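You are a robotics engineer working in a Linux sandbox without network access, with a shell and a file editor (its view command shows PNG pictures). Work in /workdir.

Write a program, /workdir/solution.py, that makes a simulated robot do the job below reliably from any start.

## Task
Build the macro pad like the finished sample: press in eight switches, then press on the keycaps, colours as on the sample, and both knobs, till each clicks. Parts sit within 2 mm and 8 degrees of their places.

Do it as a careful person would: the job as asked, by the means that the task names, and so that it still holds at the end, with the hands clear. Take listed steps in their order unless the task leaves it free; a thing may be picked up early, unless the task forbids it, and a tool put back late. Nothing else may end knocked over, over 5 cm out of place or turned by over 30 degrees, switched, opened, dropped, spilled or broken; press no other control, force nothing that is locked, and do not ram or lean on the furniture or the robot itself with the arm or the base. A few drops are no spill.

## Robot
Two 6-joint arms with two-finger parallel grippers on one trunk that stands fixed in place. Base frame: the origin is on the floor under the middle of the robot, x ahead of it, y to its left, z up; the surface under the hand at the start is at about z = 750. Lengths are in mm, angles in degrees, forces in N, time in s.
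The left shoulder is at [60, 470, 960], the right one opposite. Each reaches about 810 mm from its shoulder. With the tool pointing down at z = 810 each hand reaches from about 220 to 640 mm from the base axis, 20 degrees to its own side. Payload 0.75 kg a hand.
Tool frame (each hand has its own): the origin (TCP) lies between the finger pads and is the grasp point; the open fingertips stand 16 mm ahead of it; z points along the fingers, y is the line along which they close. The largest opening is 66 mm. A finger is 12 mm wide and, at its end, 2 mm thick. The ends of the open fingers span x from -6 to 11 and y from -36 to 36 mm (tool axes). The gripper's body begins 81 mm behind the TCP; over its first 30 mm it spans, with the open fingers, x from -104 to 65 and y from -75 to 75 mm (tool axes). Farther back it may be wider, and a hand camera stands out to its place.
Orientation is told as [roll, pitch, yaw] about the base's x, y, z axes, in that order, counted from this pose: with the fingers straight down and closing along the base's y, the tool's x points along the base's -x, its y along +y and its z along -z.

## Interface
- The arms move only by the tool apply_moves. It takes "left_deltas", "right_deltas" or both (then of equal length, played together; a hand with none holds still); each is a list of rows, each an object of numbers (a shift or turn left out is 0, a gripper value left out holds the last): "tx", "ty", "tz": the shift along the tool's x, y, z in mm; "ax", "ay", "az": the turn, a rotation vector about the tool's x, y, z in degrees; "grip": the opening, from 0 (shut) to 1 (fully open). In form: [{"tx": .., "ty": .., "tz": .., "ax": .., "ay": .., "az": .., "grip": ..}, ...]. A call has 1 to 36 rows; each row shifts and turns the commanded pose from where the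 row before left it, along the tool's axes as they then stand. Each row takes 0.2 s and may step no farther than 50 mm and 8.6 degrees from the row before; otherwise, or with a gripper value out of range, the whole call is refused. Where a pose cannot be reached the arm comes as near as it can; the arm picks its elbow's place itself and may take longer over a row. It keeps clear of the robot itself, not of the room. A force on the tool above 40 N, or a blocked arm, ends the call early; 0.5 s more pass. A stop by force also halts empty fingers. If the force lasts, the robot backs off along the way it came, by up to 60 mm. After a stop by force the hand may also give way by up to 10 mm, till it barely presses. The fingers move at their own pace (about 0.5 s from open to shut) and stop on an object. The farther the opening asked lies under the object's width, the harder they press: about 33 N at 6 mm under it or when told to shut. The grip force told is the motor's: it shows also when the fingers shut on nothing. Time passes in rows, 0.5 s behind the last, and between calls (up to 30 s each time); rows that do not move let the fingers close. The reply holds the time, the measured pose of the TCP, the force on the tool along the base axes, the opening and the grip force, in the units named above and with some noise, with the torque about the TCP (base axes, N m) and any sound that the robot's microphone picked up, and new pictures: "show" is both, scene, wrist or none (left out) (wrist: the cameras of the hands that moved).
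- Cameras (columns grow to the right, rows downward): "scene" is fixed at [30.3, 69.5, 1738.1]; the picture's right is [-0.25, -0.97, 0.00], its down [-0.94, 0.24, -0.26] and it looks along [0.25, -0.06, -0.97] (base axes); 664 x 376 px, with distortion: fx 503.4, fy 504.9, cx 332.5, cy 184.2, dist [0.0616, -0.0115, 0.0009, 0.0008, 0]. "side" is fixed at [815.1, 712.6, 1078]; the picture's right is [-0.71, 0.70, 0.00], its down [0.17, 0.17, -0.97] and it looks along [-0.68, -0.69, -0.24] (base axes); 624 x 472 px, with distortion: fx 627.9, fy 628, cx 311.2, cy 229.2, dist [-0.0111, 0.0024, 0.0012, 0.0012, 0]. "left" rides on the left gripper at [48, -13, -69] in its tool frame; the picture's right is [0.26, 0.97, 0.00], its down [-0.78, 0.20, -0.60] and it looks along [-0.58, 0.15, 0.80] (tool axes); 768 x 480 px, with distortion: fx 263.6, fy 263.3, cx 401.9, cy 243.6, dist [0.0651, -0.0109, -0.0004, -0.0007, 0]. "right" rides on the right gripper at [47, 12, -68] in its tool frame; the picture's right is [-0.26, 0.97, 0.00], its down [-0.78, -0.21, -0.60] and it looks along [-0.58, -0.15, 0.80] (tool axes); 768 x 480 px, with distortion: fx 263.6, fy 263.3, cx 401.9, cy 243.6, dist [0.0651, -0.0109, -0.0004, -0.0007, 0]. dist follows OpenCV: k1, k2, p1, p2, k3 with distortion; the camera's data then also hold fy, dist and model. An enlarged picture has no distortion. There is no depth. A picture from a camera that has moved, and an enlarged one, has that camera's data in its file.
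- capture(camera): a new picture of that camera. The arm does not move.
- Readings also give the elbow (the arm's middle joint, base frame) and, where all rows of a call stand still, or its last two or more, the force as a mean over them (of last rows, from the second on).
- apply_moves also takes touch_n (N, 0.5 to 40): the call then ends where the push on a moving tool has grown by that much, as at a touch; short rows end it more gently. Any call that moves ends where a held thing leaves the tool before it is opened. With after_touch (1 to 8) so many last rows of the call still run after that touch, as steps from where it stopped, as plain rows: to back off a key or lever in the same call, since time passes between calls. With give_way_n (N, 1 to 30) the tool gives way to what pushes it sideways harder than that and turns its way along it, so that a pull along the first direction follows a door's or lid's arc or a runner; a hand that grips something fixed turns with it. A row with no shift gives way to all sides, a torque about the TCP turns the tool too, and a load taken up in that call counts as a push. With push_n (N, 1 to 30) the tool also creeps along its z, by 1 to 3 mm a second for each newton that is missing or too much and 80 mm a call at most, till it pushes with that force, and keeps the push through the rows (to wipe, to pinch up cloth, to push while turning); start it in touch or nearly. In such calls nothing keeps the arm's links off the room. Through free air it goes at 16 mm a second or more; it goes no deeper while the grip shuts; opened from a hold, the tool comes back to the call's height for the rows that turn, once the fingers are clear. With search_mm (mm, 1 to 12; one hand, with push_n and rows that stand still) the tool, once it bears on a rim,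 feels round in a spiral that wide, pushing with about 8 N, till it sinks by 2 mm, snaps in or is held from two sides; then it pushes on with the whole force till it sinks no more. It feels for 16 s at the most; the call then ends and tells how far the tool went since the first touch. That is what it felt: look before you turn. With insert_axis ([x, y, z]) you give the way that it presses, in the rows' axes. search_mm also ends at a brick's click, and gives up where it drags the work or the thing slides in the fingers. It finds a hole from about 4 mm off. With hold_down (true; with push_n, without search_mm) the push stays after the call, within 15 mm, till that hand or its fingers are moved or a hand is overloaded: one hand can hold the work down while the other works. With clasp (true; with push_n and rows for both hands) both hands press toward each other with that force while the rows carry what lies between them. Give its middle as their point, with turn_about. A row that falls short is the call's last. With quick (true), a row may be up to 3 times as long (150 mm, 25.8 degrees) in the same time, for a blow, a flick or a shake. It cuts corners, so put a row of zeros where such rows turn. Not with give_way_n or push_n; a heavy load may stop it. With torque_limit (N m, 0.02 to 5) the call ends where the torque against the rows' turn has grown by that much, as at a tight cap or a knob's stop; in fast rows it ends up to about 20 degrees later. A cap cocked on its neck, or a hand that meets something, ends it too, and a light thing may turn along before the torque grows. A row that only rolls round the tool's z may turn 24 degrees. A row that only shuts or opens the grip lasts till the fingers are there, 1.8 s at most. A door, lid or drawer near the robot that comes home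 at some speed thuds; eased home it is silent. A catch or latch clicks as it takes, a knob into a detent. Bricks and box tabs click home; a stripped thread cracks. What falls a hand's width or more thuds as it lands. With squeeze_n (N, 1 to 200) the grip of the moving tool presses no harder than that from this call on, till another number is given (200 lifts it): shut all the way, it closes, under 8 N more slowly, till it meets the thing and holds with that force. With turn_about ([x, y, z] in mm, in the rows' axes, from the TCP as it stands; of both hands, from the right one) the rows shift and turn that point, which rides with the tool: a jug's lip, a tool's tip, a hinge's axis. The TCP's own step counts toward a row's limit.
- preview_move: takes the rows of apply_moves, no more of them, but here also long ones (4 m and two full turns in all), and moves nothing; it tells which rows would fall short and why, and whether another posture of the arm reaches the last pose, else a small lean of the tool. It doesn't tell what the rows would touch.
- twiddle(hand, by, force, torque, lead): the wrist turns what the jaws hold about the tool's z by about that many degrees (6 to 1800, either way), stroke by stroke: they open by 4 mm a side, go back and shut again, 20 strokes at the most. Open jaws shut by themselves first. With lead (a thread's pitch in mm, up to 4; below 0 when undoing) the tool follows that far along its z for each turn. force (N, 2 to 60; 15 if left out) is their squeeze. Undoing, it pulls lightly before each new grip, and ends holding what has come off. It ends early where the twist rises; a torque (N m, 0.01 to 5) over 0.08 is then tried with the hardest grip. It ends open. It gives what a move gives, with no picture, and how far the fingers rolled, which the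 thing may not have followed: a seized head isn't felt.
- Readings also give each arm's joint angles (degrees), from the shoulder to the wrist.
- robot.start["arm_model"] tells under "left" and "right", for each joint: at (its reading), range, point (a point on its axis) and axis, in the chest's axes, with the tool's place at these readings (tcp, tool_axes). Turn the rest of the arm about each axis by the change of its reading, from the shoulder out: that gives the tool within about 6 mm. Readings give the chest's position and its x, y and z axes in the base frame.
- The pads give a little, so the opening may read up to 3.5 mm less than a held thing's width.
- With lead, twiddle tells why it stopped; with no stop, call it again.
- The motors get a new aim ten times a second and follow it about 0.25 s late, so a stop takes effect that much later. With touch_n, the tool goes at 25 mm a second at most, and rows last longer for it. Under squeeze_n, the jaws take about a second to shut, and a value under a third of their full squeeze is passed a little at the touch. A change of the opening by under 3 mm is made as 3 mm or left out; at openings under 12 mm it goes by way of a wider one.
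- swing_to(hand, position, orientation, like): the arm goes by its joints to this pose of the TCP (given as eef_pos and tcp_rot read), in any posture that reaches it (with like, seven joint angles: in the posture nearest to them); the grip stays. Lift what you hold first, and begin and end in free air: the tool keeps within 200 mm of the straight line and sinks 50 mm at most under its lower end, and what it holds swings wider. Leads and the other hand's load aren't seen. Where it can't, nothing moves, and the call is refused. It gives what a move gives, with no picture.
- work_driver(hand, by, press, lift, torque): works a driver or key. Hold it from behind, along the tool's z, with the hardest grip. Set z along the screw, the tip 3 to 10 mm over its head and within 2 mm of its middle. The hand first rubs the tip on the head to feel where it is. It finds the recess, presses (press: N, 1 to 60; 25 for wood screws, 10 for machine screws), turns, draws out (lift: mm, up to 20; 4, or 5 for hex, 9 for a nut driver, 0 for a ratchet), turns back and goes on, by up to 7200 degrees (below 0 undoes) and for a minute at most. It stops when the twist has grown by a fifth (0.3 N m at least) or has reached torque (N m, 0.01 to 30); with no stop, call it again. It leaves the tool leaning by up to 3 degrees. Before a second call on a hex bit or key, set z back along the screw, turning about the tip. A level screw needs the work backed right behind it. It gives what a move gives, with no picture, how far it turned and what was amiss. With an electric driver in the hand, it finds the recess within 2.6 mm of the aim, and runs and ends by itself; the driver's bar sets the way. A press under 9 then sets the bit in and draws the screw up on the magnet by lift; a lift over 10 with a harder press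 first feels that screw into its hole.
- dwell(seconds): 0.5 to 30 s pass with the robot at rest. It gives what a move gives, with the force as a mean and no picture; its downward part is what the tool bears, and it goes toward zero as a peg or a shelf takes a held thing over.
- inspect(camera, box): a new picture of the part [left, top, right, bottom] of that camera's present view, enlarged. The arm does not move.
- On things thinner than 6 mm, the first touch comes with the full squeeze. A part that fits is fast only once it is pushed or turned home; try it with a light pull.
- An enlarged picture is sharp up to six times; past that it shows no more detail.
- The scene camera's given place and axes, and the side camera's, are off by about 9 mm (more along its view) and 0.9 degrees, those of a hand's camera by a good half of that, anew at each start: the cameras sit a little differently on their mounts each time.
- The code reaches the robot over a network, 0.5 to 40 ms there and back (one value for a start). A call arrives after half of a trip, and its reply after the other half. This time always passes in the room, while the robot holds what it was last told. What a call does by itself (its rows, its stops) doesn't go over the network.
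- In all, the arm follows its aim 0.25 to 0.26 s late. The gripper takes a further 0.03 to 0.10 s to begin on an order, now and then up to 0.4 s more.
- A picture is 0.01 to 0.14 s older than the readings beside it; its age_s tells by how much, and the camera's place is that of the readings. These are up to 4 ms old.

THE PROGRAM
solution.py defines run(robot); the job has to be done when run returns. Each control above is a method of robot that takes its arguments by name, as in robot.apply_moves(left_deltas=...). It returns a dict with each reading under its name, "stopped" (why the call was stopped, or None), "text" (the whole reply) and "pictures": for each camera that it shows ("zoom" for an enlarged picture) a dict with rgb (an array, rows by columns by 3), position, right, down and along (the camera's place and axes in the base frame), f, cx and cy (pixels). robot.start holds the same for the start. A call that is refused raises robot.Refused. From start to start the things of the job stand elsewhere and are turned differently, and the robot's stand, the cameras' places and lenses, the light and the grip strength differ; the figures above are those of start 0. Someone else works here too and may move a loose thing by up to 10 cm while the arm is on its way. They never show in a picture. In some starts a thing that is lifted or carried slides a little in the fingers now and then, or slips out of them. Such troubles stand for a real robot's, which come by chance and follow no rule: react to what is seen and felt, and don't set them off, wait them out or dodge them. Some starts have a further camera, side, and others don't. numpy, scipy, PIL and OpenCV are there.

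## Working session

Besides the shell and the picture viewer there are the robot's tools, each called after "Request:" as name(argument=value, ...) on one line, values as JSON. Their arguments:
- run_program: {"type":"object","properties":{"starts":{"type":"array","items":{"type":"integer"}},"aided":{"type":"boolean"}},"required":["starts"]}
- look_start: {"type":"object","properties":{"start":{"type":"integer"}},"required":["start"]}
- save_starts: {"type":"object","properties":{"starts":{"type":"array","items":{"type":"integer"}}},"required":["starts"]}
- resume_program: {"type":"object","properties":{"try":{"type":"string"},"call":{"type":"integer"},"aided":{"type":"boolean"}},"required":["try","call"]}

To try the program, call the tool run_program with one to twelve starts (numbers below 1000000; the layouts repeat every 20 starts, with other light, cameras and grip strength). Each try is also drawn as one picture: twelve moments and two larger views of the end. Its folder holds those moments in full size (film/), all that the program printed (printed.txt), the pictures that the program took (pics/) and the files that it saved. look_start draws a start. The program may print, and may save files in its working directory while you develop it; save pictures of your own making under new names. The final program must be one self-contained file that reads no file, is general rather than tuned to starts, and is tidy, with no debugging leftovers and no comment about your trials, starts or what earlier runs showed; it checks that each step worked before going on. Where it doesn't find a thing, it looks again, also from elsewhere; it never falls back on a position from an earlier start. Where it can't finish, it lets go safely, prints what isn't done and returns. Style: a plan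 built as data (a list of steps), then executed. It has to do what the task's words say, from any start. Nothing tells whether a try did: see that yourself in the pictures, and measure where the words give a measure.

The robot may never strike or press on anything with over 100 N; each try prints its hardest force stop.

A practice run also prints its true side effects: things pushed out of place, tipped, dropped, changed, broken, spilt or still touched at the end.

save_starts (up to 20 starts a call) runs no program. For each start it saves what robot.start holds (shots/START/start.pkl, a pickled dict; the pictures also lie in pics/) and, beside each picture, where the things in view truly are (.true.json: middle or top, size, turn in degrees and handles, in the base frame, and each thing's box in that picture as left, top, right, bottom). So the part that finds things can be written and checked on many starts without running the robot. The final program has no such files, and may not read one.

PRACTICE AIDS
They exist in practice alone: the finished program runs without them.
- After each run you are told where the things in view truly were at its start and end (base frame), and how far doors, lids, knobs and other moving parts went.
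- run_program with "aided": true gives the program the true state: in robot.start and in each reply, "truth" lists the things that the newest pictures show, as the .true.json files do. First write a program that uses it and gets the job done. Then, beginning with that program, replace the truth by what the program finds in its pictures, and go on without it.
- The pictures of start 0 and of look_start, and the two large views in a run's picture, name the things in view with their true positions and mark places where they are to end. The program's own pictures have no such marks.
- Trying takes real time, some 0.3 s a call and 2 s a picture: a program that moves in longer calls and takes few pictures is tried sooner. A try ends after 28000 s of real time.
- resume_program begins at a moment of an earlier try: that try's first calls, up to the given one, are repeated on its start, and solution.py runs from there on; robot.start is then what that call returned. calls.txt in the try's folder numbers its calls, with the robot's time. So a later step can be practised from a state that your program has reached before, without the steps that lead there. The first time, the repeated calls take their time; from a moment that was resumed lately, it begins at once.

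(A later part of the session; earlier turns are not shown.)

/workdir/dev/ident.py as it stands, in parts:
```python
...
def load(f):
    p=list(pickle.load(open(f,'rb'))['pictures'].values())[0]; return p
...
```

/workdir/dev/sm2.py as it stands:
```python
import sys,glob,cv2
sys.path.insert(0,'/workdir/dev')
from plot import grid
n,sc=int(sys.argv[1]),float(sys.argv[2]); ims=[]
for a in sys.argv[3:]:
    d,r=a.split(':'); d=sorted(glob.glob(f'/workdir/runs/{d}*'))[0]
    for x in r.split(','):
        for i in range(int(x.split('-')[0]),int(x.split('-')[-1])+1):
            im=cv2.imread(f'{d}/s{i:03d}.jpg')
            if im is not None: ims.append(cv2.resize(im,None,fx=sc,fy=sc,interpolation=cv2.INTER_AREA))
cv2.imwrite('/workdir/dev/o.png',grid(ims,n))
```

View /workdir/dev/o.png

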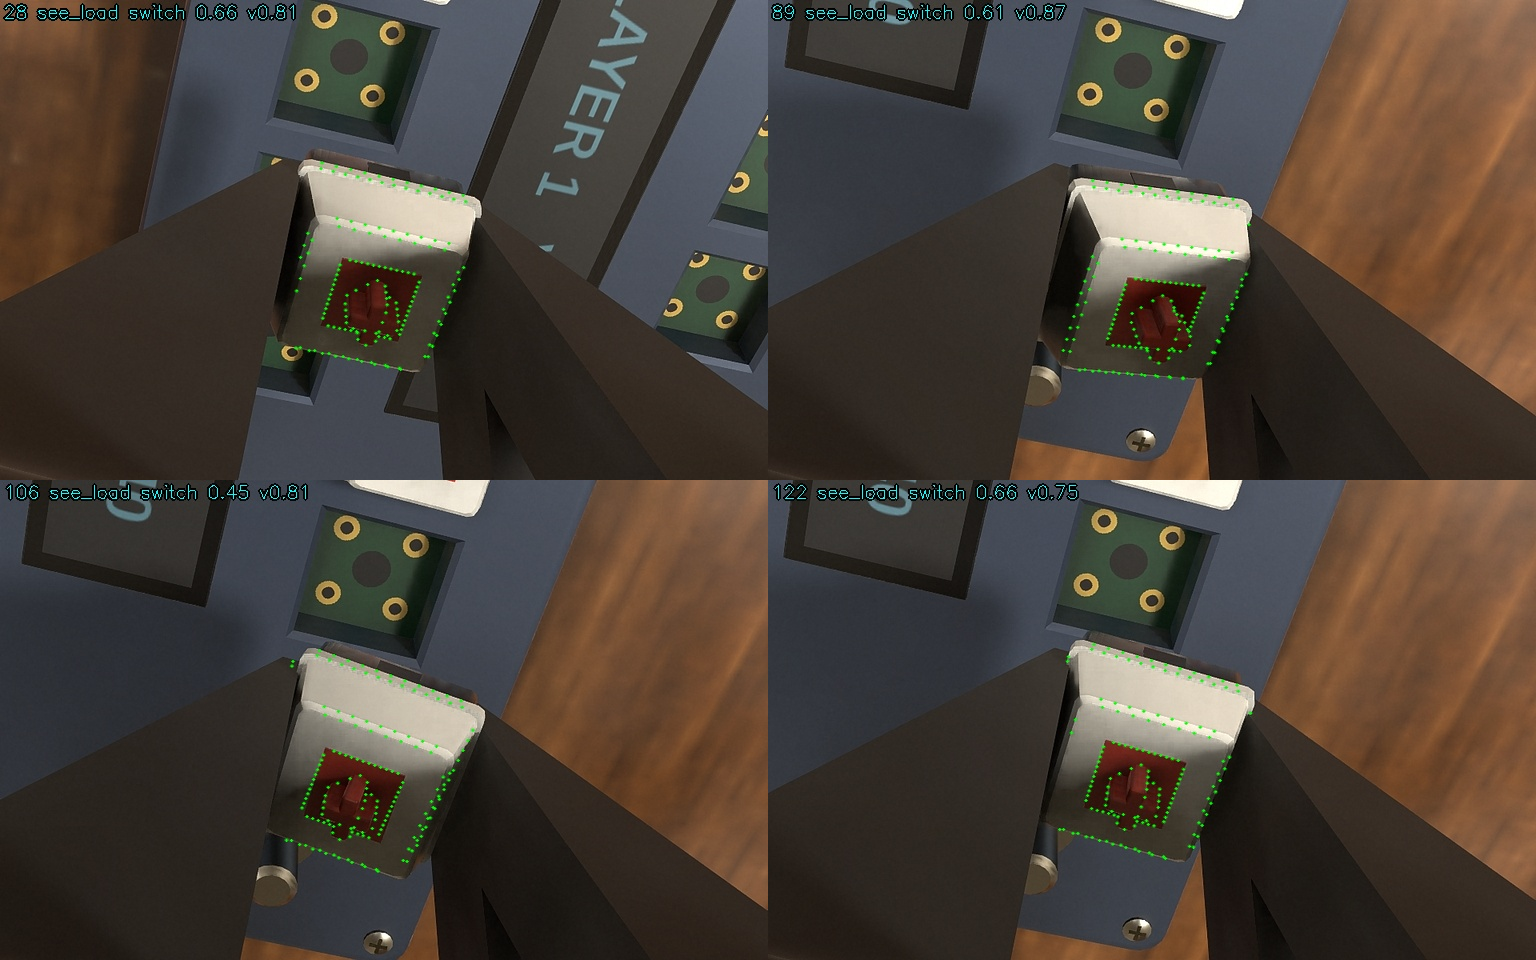

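```bash
cd /workdir; sed -n '/^search done/,/^PICK/p' runs/031_start46/log.txt | cut -c1-120; awk '/PICK switch/{c++} c>=8' runs/031_start46/log.txt | grep -v "^     \|resync" | sed -n 1,90p | cut -c1-150
```

```text
search done t 132.7 lacking []
    cap [ 422.1 -114.9  750.5] yaw 54 tilt 0 m 0.23 [-1.   -0.04]
    cap [ 450.5 -169.3  751.1] yaw 23 tilt 0 m 0.18 [ 0.99 -0.12]
    cap [ 329.  -143.3  750.5] yaw 30 tilt 0 m 0.15 [-1.   -0.04]
    cap [355.1 -13.  757.1] yaw 35 tilt 23 m 0.15 [ 0.99 -0.15]
    cap [320.9 -76.6 755.5] yaw 27 tilt 0 m 0.19 [ 0.23 -0.97]
    cap [355.5  73.5 756.9] yaw 56 tilt 25 m 0.21 [0. 0.]
    knob [525.3 294.4 750.5] yaw -2 tilt 0 m 0.18 
    switch [590.5 388.8 753. ] yaw 40 tilt 0 m 0.11 
    cap [499.8 224.7 750.8] yaw 33 tilt 0 m 0.13 [ 0.3  -0.95]
    switch [413.2 265.5 755.1] yaw 56 tilt 0 m 0.11 
    switch [476.4 284.3 755.9] yaw 46 tilt 0 m 0.12 
    knob [271.9 237.3 750.1] yaw -3 tilt 0 m 0.10 
    cap [323.4 259.3 753.2] yaw 6 tilt 0 m 0.13 [ 0.15 -0.16]
    switch [313.9 357.  754.6] yaw 9 tilt 0 m 0.11 
    switch [292.1 302.6 754.2] yaw -21 tilt 0 m 0.10 
    switch [321.3 458.6 755.1] yaw 62 tilt 0 m 0.10 
    switch [376.8 570.  755.2] yaw -17 tilt 0 m 0.09 
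    switch [ 542.6 -375.6  759.9] yaw 91 tilt 83 m 0.04 
PICK switch [413.2 265.5 755.1] yaw 56 tilt 0 by left lean 0 yaw -124 strain 0.0 t 132.7 call 142
PICK switch [ 542.6 -375.6  759.9] yaw 91 tilt 83 by right lean 0 yaw 1 strain 40.2 t 413.3 call 378
  snap 72 confirm switch 0.26 v0.96 [ 546.5 -364.9  761. ] yaw 86 tilt 68 moved [  3.8  10.6   1.2 -14.9 -15.4  -2.7] t 416.4
press home switch 8: the switch isn't where it was seen
RECOVER t 416.4 call 380 [(array([ 269.,  468., 1005.]), 65.9), (array([ 552., -376.,  801.]), 30.0)]
scan [ 550. -375.  761.] 200 15 True t 418.3 loose 10
  snap 73 spots [ 550. -375.  760.]
  snap 74 id switch 0.55 v1.00 [ 540. -382.  757.] t81 at [ 549. -383.  759.] fl 750.0
  snap 75 id switch 0.35 v0.94 [ 585. -302.  760.] t103 at [ 584. -310.  759.] fl 750.0
  snap 76 id switch 0.38 v1.00 [ 553. -404.  752.] t102 at [ 546. -409.  759.] fl 750.0
  snap 77 id switch 0.33 v1.00 [ 581. -330.  755.] t103 at [ 570. -333.  759.] fl 750.0
  snap 78 id switch 0.37 v1.00 [ 582. -350.  749.] t103 at [ 570. -347.  759.] fl 750.0
  snap 79 id switch 0.39 v1.00 [ 561. -447.  771.] t176 at [ 554. -442.  759.] fl 750.0
scan [ 550. -375.  761.] 300 -25 True t 420.1 loose 10
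  snap 80 spots [ 550. -375.  760.]
  snap 81 id switch 0.53 v1.00 [ 561. -361.  761.] t81 at [ 555. -360.  759.] fl 750.0
  snap 82 id switch 0.37 v0.96 [ 601. -273.  767.] t98 at [ 639. -282.  759.] fl 750.0
  snap 83 id switch 0.37 v1.00 [ 564. -432.  758.] t63 at [ 560. -434.  759.] fl 750.0
  snap 84 id switch 0.48 v1.00 [ 560. -398.  764.] t147 at [ 555. -407.  759.] fl 750.0
  snap 85 id switch 0.42 v1.00 [ 546. -384.  758.] t83 at [ 553. -386.  759.] fl 750.0
  snap 86 id cap 0.34 v0.89 [ 580. -510.  762.] t23 at [ 572. -516.  759.] fl 750.0
  snap 87 id switch 0.33 v1.00 [ 594. -275.  763.] t78 at [ 589. -285.  759.] fl 750.0
scan [ 610. -375.  761.] 300 50 True t 433.2 loose 10
  snap 88 spots [ 610. -375.  760.]
  snap 89 id switch 0.45 v1.00 [ 575. -414.  753.] t79 at [ 573. -410.  759.] fl 750.0
  snap 90 id switch 0.41 v1.00 [ 567. -432.  769.] t86 at [ 573. -433.  759.] fl 750.0
  snap 91 id cap 0.52 v1.00 [ 588. -399.  758.] t14 at [ 588. -392.  759.] fl 750.0
  snap 92 id switch 0.46 v1.00 [ 586. -473.  754.] t71 at [ 576. -479.  759.] fl 750.0
  snap 93 id switch 0.37 v1.00 [ 605. -310.  758.] t90 at [ 602. -320.  759.] fl 750.0
  snap 94 id switch 0.25 v1.00 [ 592. -371.  758.] t128 at [ 591. -369.  759.] fl 750.0
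  snap 95 id switch 0.34 v1.00 [ 591. -357.  761.] t84 at [ 592. -351.  759.] fl 750.0
scan [ 490. -375.  761.] 300 15 True t 451.2 loose 10
  snap 96 spots [ 490. -375.  760.]
  snap 97 id switch 0.47 v1.00 [ 516. -390.  755.] t138 at [ 525. -384.  759.] fl 750.0
  snap 98 id switch 0.37 v1.00 [ 533. -462.  771.] t176 at [ 529. -457.  759.] fl 750.0
  snap 99 id switch 0.37 v1.00 [ 556. -314.  756.] t71 at [ 564. -300.  759.] fl 750.0
scan [ 625 -270] 330 15 False t 468.1 loose 10
  snap 100 id switch 0.12 v0.93 [ 643. -108.  750.] t1 at [ 644. -106.  759.] fl 750.0
scan [ 455 -270] 330 15 False t 476.7 loose 10
  snap 101 id switch 0.25 v0.94 [ 464. -138.  761.] t8 at [ 465. -134.  759.] fl 750.0
  snap 102 id cap 0.22 v0.43 [ 529. -136.  749.] t8 at [ 532. -138.  759.] fl 750.0
  snap 103 id switch 0.11 v1.00 [ 389. -195.  754.] t2 at [ 386. -191.  759.] fl 750.0
  snap 104 id cap 0.42 v0.47 [ 564. -437.  755.] t34 at [ 559. -438.  759.] fl 750.0
scan [ 285 -270] 330 15 False t 479.1 loose 10
  snap 105 id switch 0.15 v1.00 [266. -95. 752.] t2 at [ 268. -103.  759.] fl 750.0
  snap 106 id switch 0.10 v1.00 [288. -98. 750.] t2 at [ 284. -106.  759.] fl 750.0
  snap 107 id cap 0.23 v0.78 [ 299. -116.  754.] t7 at [ 302. -108.  759.] fl 750.0
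  snap 108 id switch 0.09 v1.00 [ 233. -135.  748.] t1 at [ 233. -133.  759.] fl 750.0
  snap 109 id switch 0.11 v1.00 [ 239. -158.  751.] t2 at [ 237. -152.  759.] fl 750.0
scan [285   0] 330 15 False t 484.0 loose 10
  snap 110 id cap 0.83 v0.61 [ 422. -114.  751.] t4 at [ 410. -111.  759.] fl 750.0
  snap 111 id switch 0.16 v0.54 [324. 116. 750.] t4 at [323. 113. 759.] fl 750.0
  snap 112 id switch 0.09 v1.00 [390.  64. 754.] t2 at [394.  57. 759.] fl 750.0
scan [455   0] 330 15 False t 488.1 loose 10
  snap 113 id cap 0.33 v0.61 [561. 154. 755.] t18 at [569. 159. 759.] fl 750.0
  snap 114 id cap 0.39 v1.00 [ 472. -135.  763.] t31 at [ 483. -142.  759.] fl 750.0
  snap 115 id cap 0.41 v1.00 [481. -74. 750.] t20 at [484. -67. 759.] fl 750.0
  snap 116 id cap 0.34 v1.00 [572. 124. 757.] t22 at [580. 128. 759.] fl 750.0
scan [625   0] 330 15 False t 491.1 loose 10
  snap 117 id cap 0.42 v1.00 [595. 134. 756.] t15 at [597. 131. 759.] fl 750.0
  snap 118 id cap 0.29 v1.00 [749. 117. 756.] t16 at [750. 124. 759.] fl 750.0
  snap 119 id switch 0.10 v1.00 [658.  23. 749.] t4 at [664.  23. 759.] fl 750.0
  snap 120 id cap 0.41 v1.00 [619.  77. 757.] t23 at [620.  71. 759.] fl 750.0
  snap 121 id switch 0.16 v1.00 [578. 136. 753.] t3 at [575. 142. 759.] fl 750.0
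  snap 122 id cap 0.28 v1.00 [627.  61. 751.] t12 at [630.  54. 759.] fl 750.0
scan [625 270] 330 15 False t 496.0 loose 10
  snap 123 id cap 0.52 v1.00 [686. 364. 753.] t21 at [688. 363. 759.] fl 750.0
  snap 124 id cap 0.41 v1.00 [677. 330. 763.] t4 at [684. 331. 759.] fl 750.0
  snap 125 id cap 0.52 v1.00 [676. 342. 766.] t13 at [685. 346. 759.] fl 750.0
  snap 126 id switch 0.19 v1.00 [555. 229. 747.] t9 at [557. 225. 759.] fl 750.0
  snap 127 id switch 0.12 v1.00 [587. 147. 749.] t6 at [591. 153. 759.] fl 750.0
scan [455 270] 330 15 False t 507.1 loose 10
  snap 128 id switch 0.19 v1.00 [550. 229. 763.] t9 at [553. 228. 759.] fl 750.0
scan [285 270] 330 15 False t 513.6 loose 10
  snap 129 id cap 0.61 v0.18 [393. 428. 752.] t17 at [384. 434. 759.] fl 750.0
  snap 130 id cap 0.42 v0.26 [383. 421. 759.] t25 at [384. 412. 759.] fl 750.0
  snap 131 id switch 0.17 v1.00 [389. 310. 756.] t5 at [383. 310. 759.] fl 750.0
scan [285 540] 330 15 False t 516.2 loose 10
  snap 132 id switch 0.11 v0.65 [367. 421. 752.] t3 at [371. 419. 759.] fl 750.0
scan [455 540] 330 15 False t 521.5 loose 10
  snap 133 id cap 0.67 v1.00 [556. 662. 749.] t6 at [554. 662. 759.] fl 750.0
  snap 134 id cap 0.69 v1.00 [554. 605. 747.] t3 at [549. 603. 759.] fl 750.0
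  snap 135 id cap 0.69 v1.00 [555. 633. 748.] t1 at [550. 631. 759.] fl 750.0
  snap 136 id switch 0.10 v0.79 [473. 379. 754.] t8 at [474. 375. 759.] fl 750.0
  snap 137 id switch 0.10 v0.81 [473. 411. 749.] t3 at [473. 402. 759.] fl 750.0
scan [625 540] 330 15 False t 524.0 loose 10
  snap 138 id cap 0.64 v1.00 [581. 660. 748.] t3 at [578. 654. 759.] fl 750.0
  snap 139 id cap 0.71 v1.00 [551. 603. 757.] t3 at [551. 602. 759.] fl 750.0
  snap 140 id cap 0.62 v1.00 [553. 632. 749.] t2 at [552. 628. 759.] fl 750.0
  snap 141 id cap 0.56 v1.00 [554. 657. 760.] t12 at [553. 659. 759.] fl 750.0
  snap 142 id cap 0.62 v1.00 [579. 631. 749.] t4 at [579. 631. 759.] fl 750.0
```

```bash
cd /workdir; awk '/PICK cap/{c++} c>=6' runs/031_start46/log.txt | grep -v "^     \|resync" | sed -n 1,75p | cut -c1-160
```

```text
PICK cap [312.3   1.3 755. ] yaw 150 tilt 0 by left lean 0 yaw -120 strain 0.0 t 935.5 call 785
  snap 284 confirm cap 0.73 v1.00 [311.9  -0.2 753.9] yaw 150 tilt 1 moved [-0.4 -1.5 -1.1  1.2  0.2 -0.1] t 946.3
  snap 285 pick cap 0.72 v1.00 [312.   -0.1 754.3] yaw 150 tilt 1 moved [ 0.1  0.2  0.4  1.4  0.2 -0.1] t 948.2
  snap 286 pick cap 0.73 v1.00 [311.8  -0.  754.4] yaw 149 tilt 1 moved [-0.2  0.3  0.1  1.4  0.2 -0.1] t 949.7
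   held 16.4 [-1.8 -0.  -1.2] t 950.8
INSERT cap 4 t 950.8
  snap 287 see_load cap 0.71 v0.84 [371.6 200.6 802.7] yaw -171 tilt 1 moved [ 2.1 -0.1  0.7  0.6 -1.1 -0.3] t 953.3
  snap 288 case 0.61 v0.35 [387.4 173.2 768.7] yaw -170 tilt 1 moved [-0.56  1.27  1.13  0.48 -0.3   0.17] sd [0.18 0.12 0.24 0.3  0.33 0.2 ]
   !! 963.3 ['heard: snap'] None [369. 199. 790.]
spots [(0.0, [312.0, 1.0]), (0.1, [412.0, -173.0]), (0.1, [412.0, -172.0]), (0.1, [412.0, -171.0]), (0.1, [413.0, -173.0])]
PICK cap [355.1 -13.  757.1] yaw 35 tilt 23 by right lean 0 yaw 30 strain 53.5 t 975.6 call 811
  snap 289 confirm cap 0.74 v1.00 [354.5 -11.  754.2] yaw 32 tilt 19 moved [-0.6  2.1 -2.9 -1.1 -3.9 -1.3] t 977.5
  snap 290 pick cap 0.69 v1.00 [354.3 -11.2 754.6] yaw 32 tilt 20 moved [-0.2 -0.2  0.3  0.3  0.2 -0. ] t 979.4
  snap 291 pick cap 0.69 v1.00 [354.4 -11.3 754.3] yaw 32 tilt 19 moved [ 0.1 -0.1 -0.2  0.1 -0.2 -0.1] t 980.9
  snap 292 pick cap 0.68 v1.00 [354.6 -11.3 754.2] yaw 32 tilt 19 moved [ 0.2 -0.  -0.1  0.1 -0.3  0.1] t 982.4
  snap 293 pick cap 0.67 v1.00 [354.8 -11.4 754.1] yaw 33 tilt 19 moved [ 0.2 -0.1 -0.1  0.  -0.3  0.3] t 984.0
  snap 294 pick cap 0.68 v1.00 [354.7 -11.4 754. ] yaw 33 tilt 19 moved [-0.2  0.1 -0.   0.  -0.2  0.4] t 985.5
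   held 16.8 [ 1.2  0.9 -2.7] t 986.6
PUT [315.   1. 772.] lean 0 part [311.1   1.7 755.7] yaw 3 tilt 19 t 986.6
scan [312.  -2. 760.] 200 15 True t 994.8 loose 6
  snap 295 spots [312.  -2. 760.]
  snap 296 id cap 0.74 v1.00 [312.  -3. 756.] t1 at [312.  -3. 759.] fl 750.0
PICK cap [312.5  -3.  756.1] yaw 3 tilt 0 by left lean 0 yaw -177 strain 0.0 t 997.4 call 834
  snap 297 confirm cap 0.68 v1.00 [311.8  -3.3 753.6] yaw 3 tilt 1 moved [-0.8 -0.3 -2.4  0.1 -1.2  0.1] t 1008.3
  snap 298 pick cap 0.68 v1.00 [311.9  -3.1 754. ] yaw 4 tilt 1 moved [ 0.2  0.2  0.4 -0.2 -0.9  0.1] t 1010.4
  snap 299 pick cap 0.70 v1.00 [311.8  -3.  754.1] yaw 4 tilt 1 moved [-0.   0.1  0.  -0.1 -1.3 -0.1] t 1011.9
   held 16.4 [ 1.5  0.  -1.3] t 1013.2
INSERT cap 5 t 1013.2
  snap 300 see_load cap 0.74 v0.89 [438.4 156.8 800.4] yaw -170 tilt 2 moved [ 1.1 -0.7  0.2  1.  -1.4 -0.3] t 1015.5
  snap 301 case 0.60 v0.29 [387.2 173.4 768. ] yaw -170 tilt 1 moved [-0.12  0.14 -0.64 -1.35 -0.13 -0.18] sd [0.09 0.06 0.12 0.24 0.21 0.07]
   !! 1025.6 ['heard: snap'] None [431. 154. 791.]
spots [(0.0, [326.0, 12.0]), (0.0, [327.0, 13.0]), (0.0, [327.0, 14.0]), (0.0, [328.0, 13.0]), (0.0, [328.0, 14.0])]
PICK cap [355.5  73.5 756.9] yaw 56 tilt 25 by left lean 0 yaw -120 strain 48.7 t 1033.9 call 858
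  snap 302 confirm cap 0.62 v1.00 [352.   83.1 753.1] yaw 57 tilt 12 moved [-3.6  9.6 -3.8 12.3 -4.4  0.8] t 1038.4
  snap 303 pick cap 0.62 v1.00 [351.9  83.3 753.5] yaw 57 tilt 17 moved [-0.   0.3  0.4 -4.4  3.3 -0.7] t 1040.4
  snap 304 pick cap 0.64 v1.00 [352.1  83.3 753.7] yaw 57 tilt 17 moved [ 0.2 -0.1  0.2  0.2 -0.  -0. ] t 1041.9
  snap 305 pick cap 0.65 v1.00 [352.5  82.7 753.3] yaw 57 tilt 17 moved [ 0.4 -0.6 -0.4  0.4 -0.  -0.1] t 1043.5
  snap 306 pick cap 0.68 v1.00 [352.5  82.5 753.1] yaw 57 tilt 17 moved [-0.  -0.2 -0.2  0.2  0.1 -0.1] t 1045.0
  snap 307 pick cap 0.68 v1.00 [353.   82.3 752.9] yaw 57 tilt 16 moved [ 0.6 -0.2 -0.2  0.1  0.   0.1] t 1046.5
press home cap 6: the fingers didn't close on the cap's sides
RECOVER t 1048.6 call 872 [(array([352.,  80., 769.]), 31.6), (array([ 271., -469., 1003.]), 65.9)]
spots [(0.0, [329.0, 35.0]), (0.0, [330.0, 21.0]), (0.0, [330.0, 22.0]), (0.0, [330.0, 23.0]), (0.0, [330.0, 24.0])]
PICK cap [353.   82.3 752.9] yaw 57 tilt 16 by left lean 0 yaw -121 strain 45.6 t 1054.7 call 875
  snap 308 confirm cap 0.11 v1.00 [349.2  88.9 751.9] yaw 58 tilt 22 moved [-3.9  6.5 -1.  10.2 17.3 -4.4] t 1059.2
press home cap 6: the cap isn't where it was seen
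RECOVER t 1059.2 call 877 [(array([351.,  83., 796.]), 32.0), (array([ 271., -469., 1003.]), 65.9)]
scan [353.  84. 758.] 200 15 True t 1061.1 loose 5
  snap 309 spots [353.  84. 760.]
  snap 310 id switch 0.08 v0.64 [363. -15. 751.] t1 at [360.  -8. 759.] fl 750.0
  snap 311 id cap 0.80 v1.00 [386. 109. 763.] t180 at [385. 111. 759.] fl 750.0
spots [(0.0, [330.0, 38.0]), (0.0, [331.0, 38.0]), (0.0, [331.0, 39.0]), (0.0, [331.0, 40.0]), (0.0, [331.0, 41.0])]
PICK cap [386.  109.1 763.2] yaw 48 tilt 180 by left lean 34 yaw -132 strain 51.7 t 1068.6 call 884
  snap 312 confirm cap 0.89 v1.00 [386.1 108.6 761.1] yaw 48 tilt 180 moved [ 0.1 -0.4 -2.1  0.1  0.   0.1] t 1073.1
  snap 313 pick cap 0.88 v1.00 [386.2 109.  761.1] yaw 48 tilt 180 moved [ 0.1  0.4 -0.   0.1 -0.   0. ] t 1075.1
  snap 314 pick cap 0.87 v1.00 [385.9 109.1 761.1] yaw 48 tilt 180 moved [-0.3  0.1  0.1  0.  -0.  -0. ] t 1076.6
  snap 315 pick cap 0.88 v1.00 [385.9 109.  760.9] yaw 48 tilt 180 moved [ 0.  -0.1 -0.3 -0.  -0.  -0. ] t 1078.2
   held 16.8 [ 5.8  0.  -8.3] t 1079.4
PUT [324.  38. 773.] lean 42 part [328.6  38.1 762.7] yaw 180 tilt 104 t 1079.4
scan [334.  40. 761.] 200 15 True t 1091.2 loose 5
  snap 316 spots [334.  40. 760.]
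  snap 317 id cap 0.56 v1.00 [329.  41. 766.] t99 at [335.  42. 759.] fl 750.0
  snap 318 id cap 0.44 v1.00 [363.  -8. 763.] t106 at [364. -12. 759.] fl 750.0
  snap 319 id cap 0.11 v0.76 [384. -24. 750.] t2 at [383. -26. 759.] fl 750.0
  snap 320 id switch 0.64 v1.00 [378. 144. 766.] t0 at [377. 143. 777.] fl 768.0
  snap 321 id switch 0.64 v1.00 [378. 143. 766.] t0 at [377. 143. 777.] fl 778.0
  snap 322 id switch 0.14 v1.00 [337. 124. 769.] t9 at [337. 121. 777.] fl 768.0
  snap 323 id switch 0.17 v1.00 [336. 118. 781.] t13 at [337. 121. 777.] fl 778.0
scan [334.  40. 761.] 300 -25 True t 1094.0 loose 5
  snap 324 spots [334.  40. 760.]
  snap 325 id cap 0.60 v1.00 [329.  41. 766.] t99 at [335.  42. 759.] fl 750.0
  snap 326 id cap 0.66 v1.00 [417. 137. 758.] t114 at [424. 125. 759.] fl 750.0
  snap 327 id cap 0.34 v1.00 [404. -22. 761.] t107 at [387. -20. 759.] fl 750.0
  snap 328 id switch 0.55 v1.00 [377. 143. 768.] t1 at [377. 142. 777.] fl 768.0
  snap 329 id switch 0.54 v1.00 [376. 142. 770.] t1 at [377. 142. 777.] fl 778.0
  snap 330 id switch 0.55 v1.00 [393. 143. 773.] t3 at [396. 146. 777.] fl 768.0
```

```bash
cd /workdir; python3 dev/sm2.py 4 0.6 031_start46:72,74,133,139,289,294,296,302,307,308,311,317,325,326,328,330; python3 - <<'E'
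import cv2
a=cv2.imread('/workdir/shots/6/pics/000_scene.png'); b=cv2.imread('/workdir/shots/14/pics/000_scene.png')
import numpy as np
cv2.imwrite('/workdir/dev/o2.png',cv2.resize(np.vstack([a,b]),None,fx=2,fy=2,interpolation=cv2.INTER_CUBIC))
E
python3 -c "
import json
for t in json.load(open('/workdir/shots/6/pics/000_scene.true.json')): print(t)" | cut -c1-220 | head -30
```

```text
time_s
things
```

View /workdir/dev/o.png

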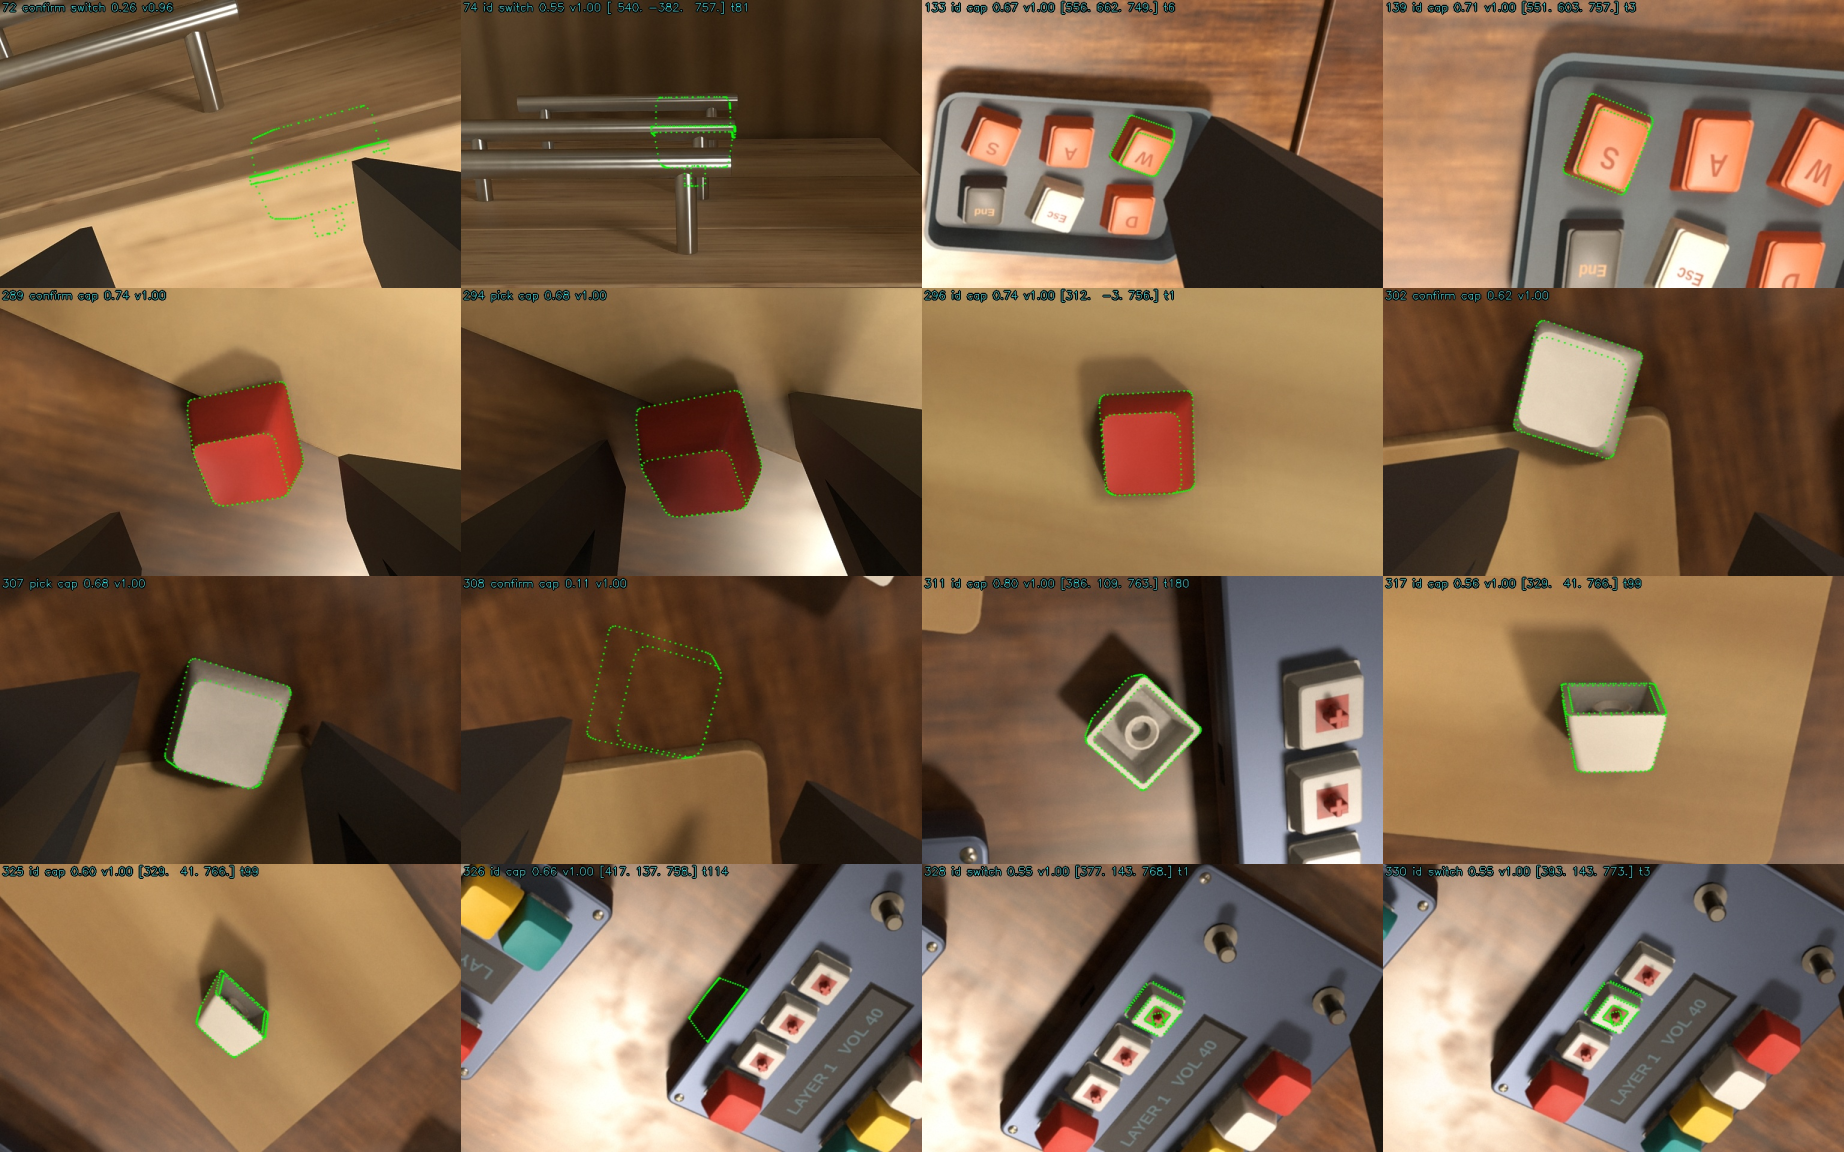

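View /workdir/dev/o2.png

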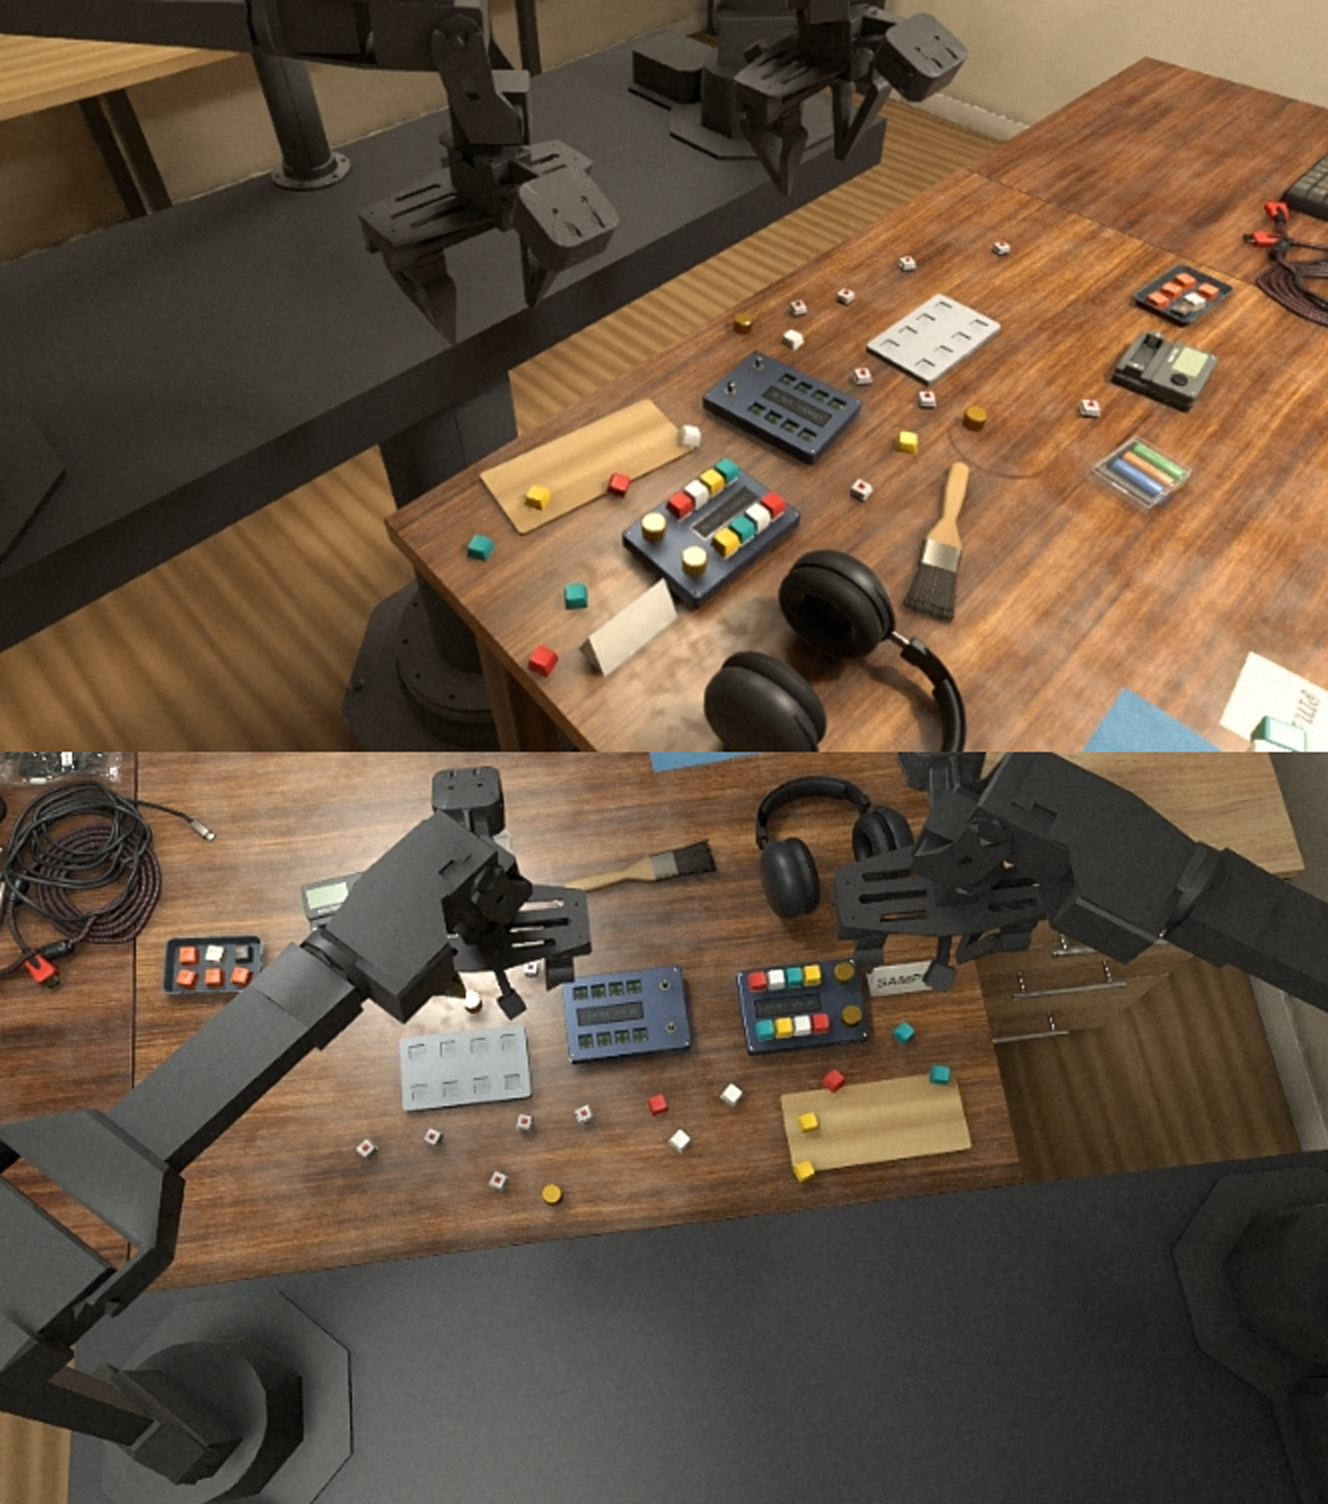

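```bash
cd /workdir; awk '/PICK switch/{c++} c>=8' runs/031_start50/log.txt | grep -v "resync\| case 0" | sed -n 1,52p | cut -c1-150; echo; head -30 runs/031_start52/log.txt | cut -c1-150; ls runs/031_start52/pics | head -40 | tr '\n' ' '
```

```text
PICK switch [294.4 209.8 752.7] yaw -9 tilt 0 by left lean 0 yaw -9 strain 0.0 t 371.8 call 319
  snap 65 confirm switch 0.76 v1.00 [295.2 210.1 749.8] yaw -8 tilt 0 moved [ 0.9  0.3 -2.8 -0.1  0.1  0.2] t 375.0
  snap 66 pick switch 0.74 v1.00 [295.2 210.  750. ] yaw -8 tilt 0 moved [-0.  -0.2  0.2 -0.1  0.   0. ] t 376.9
  snap 67 pick switch 0.74 v1.00 [295.1 210.1 750. ] yaw -8 tilt 0 moved [-0.1  0.1 -0.  -0.   0.   0. ] t 378.5
   held 14.4 [ 0.5  0.  -0. ] t 379.8
INSERT switch 7 t 379.8
  snap 68 see_load switch 0.74 v0.83 [366.   41.3 793.6] yaw 10 tilt 1 moved [ 0.3  0.4  0.1 -0.1  0.1 -0.1] t 382.5
     lined miss [-0.22 -0.62] h 4.7 tries 3.1 stretch 541 tilt 0 lag [[0.0, 0.5, -0.3], [0.0, 0.2, 0.3]]
     F0 at -0.30 -1.02 4.42 f [-5.2  7.7  4.5] op 14.4
     F3 at -0.34 -0.54 4.01 f [-5.6  9.7  6.6] op 14.4
     F6 at -0.22 -0.46 3.91 f [ 1.9 -3.1 12.4] op 14.4
PRESS switch 7 t 395.7
  snap 71 check_seated switch 0.75 v1.00 [368.1  37.8 764.2] yaw 10 tilt 0 moved [ 0.2  0.2 -0.2 -0.  -0.   0.3] t 395.7
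     lined miss [0.27 0.  ] h 3.2 tries 1.0 stretch 540 tilt 0 lag [[0.0, 0.6, -0.2], [0.0, 0.3, -0.0]]
     F0 at -0.25 0.43 18.12 f [-2.6  3.1  2.4] op 0.0
     F3 at -0.33 0.55 18.12 f [-5.4  8.   4.1] op 0.0
     F6 at -0.17 0.19 17.82 f [ 3.4 -4.8 12.2] op 0.0
   !! 405.1 ['heard: snap'] None [371.  38. 797.]
     F9 at -0.13 0.39 16.82 f [ 1.7 -1.6 10.9] op 0.0
PICK switch [533.1 116.8 753.8] yaw -23 tilt 0 by left lean -8 yaw -23 strain 3.4 t 406.3 call 349
  snap 72 confirm switch 0.71 v1.00 [535.9 119.9 750.3] yaw -23 tilt 0 moved [ 2.8  3.1 -3.5  0.   0.1  0.4] t 408.9
  snap 73 pick switch 0.71 v1.00 [536.2 120.3 750.1] yaw -23 tilt 0 moved [ 0.3  0.4 -0.1  0.   0.   0. ] t 410.8
  snap 74 pick switch 0.71 v1.00 [535.8 119.9 750.7] yaw -23 tilt 0 moved [-0.5 -0.4  0.6  0.  -0.1 -0. ] t 412.4
  snap 75 pick switch 0.70 v1.00 [535.8 120.1 750.6] yaw -23 tilt 0 moved [-0.   0.2 -0.1 -0.  -0.  -0.1] t 414.0
  snap 76 pick switch 0.69 v1.00 [535.8 120.2 750.7] yaw -23 tilt 0 moved [ 0.   0.1  0.1  0.  -0.1  0.1] t 415.6
  snap 77 pick switch 0.69 v1.00 [535.8 120.1 750.5] yaw -23 tilt 0 moved [ 0.  -0.1 -0.2  0.1 -0.1  0. ] t 417.2
   held 14.4 [-2.5 -0.  -1.9] t 418.4
INSERT switch 8 t 418.4
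  snap 78 see_load switch 0.75 v0.82 [387.4  40.3 799.1] yaw 9 tilt 0 moved [ 0.3  0.4  0.4  0.1  0.1 -1.1] t 420.9
     lined miss [ 0.11 -0.15] h 4.7 tries 0.0 stretch 533 tilt 8 lag [[0.0, 0.7, -0.3], [0.0, 0.3, 0.1]]
     F0 at -0.24 0.10 4.83 f [-4.5  7.2  5.3] op 14.4
     F3 at -0.24 0.10 4.93 f [-3.4  6.4  7. ] op 14.4
     F6 at -0.24 0.10 4.83 f [ 1.6 -3.4 11.8] op 14.4
  snap 80 see_load switch 0.75 v0.82 [386.9  40.3 780.5] yaw 10 tilt 0 moved [0.1 0.2 0.2 0.1 0.  0.3] t 426.9
     lined miss [-0.12 -0.59] h 4.9 tries 3.0 stretch 534 tilt 7 lag [[0.0, 0.6, -0.3], [-0.0, 0.1, 0.1]]
     F0 at 0.11 -0.89 4.87 f [ 0.9 -0.8  6.9] op 14.4
     F3 at 0.11 -0.89 4.87 f [-0.7  0.5  9.5] op 14.4
     F6 at 0.11 -0.89 4.87 f [-4.1  3.9  8.5] op 14.4
  snap 82 see_load switch 0.74 v0.82 [385.6  41.5 777.1] yaw 9 tilt 1 moved [-0.2  0.2  0.  -0.  -0.   0.2] t 437.8
     lined miss [-0.5  -0.39] h 3.5 tries 3.1 stretch 534 tilt 7 lag [[0.0, 0.7, -0.3], [0.0, 0.0, 0.2]]
     F0 at 0.37 -0.34 5.07 f [ 1.1 -1.9  7.9] op 14.4
     F3 at 0.40 -0.34 4.97 f [ 4.  -7.  13.3] op 14.4
     F6 at 0.37 -0.34 4.97 f [-1.3  1.  12.4] op 14.4
  snap 84 see_load switch 0.74 v0.82 [387.6  40.1 780.5] yaw 10 tilt 1 moved [ 0.2 -0.2 -0.  -0.   0.   0.1] t 448.5
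     lined miss [-0.02 -0.63] h 4.3 tries 3.1 stretch 534 tilt 7 lag [[0.0, 0.7, -0.3], [-0.0, 0.1, 0.4]]
     F0 at -0.62 -1.13 4.88 f [-1.8  3.5  5.6] op 14.4
     F3 at -0.62 -1.13 4.88 f [-1.4  1.7  8.6] op 14.4
     F6 at -0.52 -1.17 4.79 f [-1.7  1.1 11.8] op 14.4
  snap 86 see_load switch 0.74 v0.82 [386.6  39.6 780.4] yaw 10 tilt 1 moved [ 0.   0.3  0.1 -0.  -0.   0.2] t 459.5
     lined miss [-0.09 -0.13] h 3.4 tries 0.0 stretch 533 tilt 7 lag [[0.0, 0.7, -0.3], [-0.0, 0.1, 0.4]]
     F0 at -0.02 0.56 5.18 f [-2.2  2.5  4.4] op 14.4
     F3 at 0.08 0.54 5.18 f [-1.5  1.3  9. ] op 14.4

   resync right 0.0 travel
   resync left 3.0 travel
  snap 1 cal sample 0.67 v0.96 [416.7 -40.1 760. ] yaw -86 tilt 1 misfit 0.1
   resync left 8.2 travel
  snap 2 cal case 0.79 v1.00 [320.9 115.1 767.5] yaw 45 tilt 0 misfit 1.0
  snap 3 cal sample 0.66 v0.89 [409.4 -51.2 769. ] yaw -86 tilt 1 misfit 0.8
  snap 4 cal case 0.71 v0.92 [321.8 115.1 767.4] yaw 40 tilt 0 misfit 0.7
  snap 5 cal case 0.54 v1.00 [323.7 114.4 767.8] yaw 41 tilt 0 misfit 0.8
  snap 6 cal case 0.82 v0.92 [324.3 114.  767.4] yaw 41 tilt 0 misfit 1.4
  snap 7 cal case 0.82 v0.92 [323.9 114.4 767.4] yaw 41 tilt 0 misfit 1.4
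  snap 8 cal fingers 0.90 v1.00 [318.  111.1 875.9] yaw -144 tilt 172 misfit 2.1
calibrated left t 28.2 n 8 misfit 2.1 [ 0.01  0.01 -0.35  0.06 -1.36 -4.27  4.16  0.15 -7.95  0.32  0.22  0.1 ]
  snap 9 cal sample 0.66 v1.00 [391.9 -45.  768.1] yaw -88 tilt 3 misfit 0.1
   resync right 37.4 travel
calibrate the hands: the case and the sample weren't both found
RECOVER t 48.0 call 51 [(array([ 268.,  469., 1004.]), 66.0), (array([480., -53., 983.]), 66.0)]
  snap 10 cal sample 0.68 v0.94 [416.8 -39.7 759.9] yaw -86 tilt 1 misfit 0.1
   resync left 58.9 travel
  snap 11 cal case 0.79 v1.00 [320.8 114.9 767.7] yaw 45 tilt 0 misfit 0.9
  snap 12 cal sample 0.66 v0.89 [409.5 -51.4 769.4] yaw -86 tilt 1 misfit 0.8
  snap 13 cal case 0.70 v0.92 [322.2 115.9 767.2] yaw 40 tilt 1 misfit 0.7
  snap 14 cal case 0.54 v1.00 [324.8 115.2 768.1] yaw 41 tilt 0 misfit 0.9
  snap 15 cal case 0.82 v0.92 [324.5 114.6 767.9] yaw 41 tilt 0 misfit 1.0
  snap 16 cal case 0.82 v0.92 [324.3 114.7 767.4] yaw 41 tilt 0 misfit 1.3
  snap 17 cal fingers 0.90 v1.00 [319.1 110.5 876. ] yaw -144 tilt 172 misfit 2.0
calibrated left t 79.6 n 8 misfit 2.0 [ 0.    0.14 -0.44 -0.06 -1.32 -4.25  4.39  0.13 -7.91  0.3   0.13  0.1 ]
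  snap 18 cal sample 0.66 v1.00 [392.1 -45.2 767.9] yaw -88 tilt 3 misfit 0.1
   resync right 89.0 travel
calibrate the hands: the case and the sample weren't both found
RECOVER t 100.0 call 101 [(array([ 269.,  471., 1004.]), 65.8), (array([477., -51., 984.]), 66.0)]
000_left.json 000_left.png 000_right.json 000_right.png 000_scene.json 000_scene.png 000_side.json 000_side.png 006_zoom.json 006_zoom.png 007_zoom.json 007_zoom.png 008_zoom.json 008_zoom.png 010_zoom.json 010_zoom.png 011_zoom.json 011_zoom.png 015_zoom.json 015_zoom.png 016_zoom.json 016_zoom.png 017_zoom.json 017_zoom.png 018_zoom.json 018_zoom.png 020_zoom.json 020_zoom.png 021_zoom.json 021_zoom.png 022_zoom.json 022_zoom.png 025_zoom.json 025_zoom.png 027_zoom.json 027_zoom.png 029_zoom.json 029_zoom.png 032_zoom.json 032_zoom.png 
```

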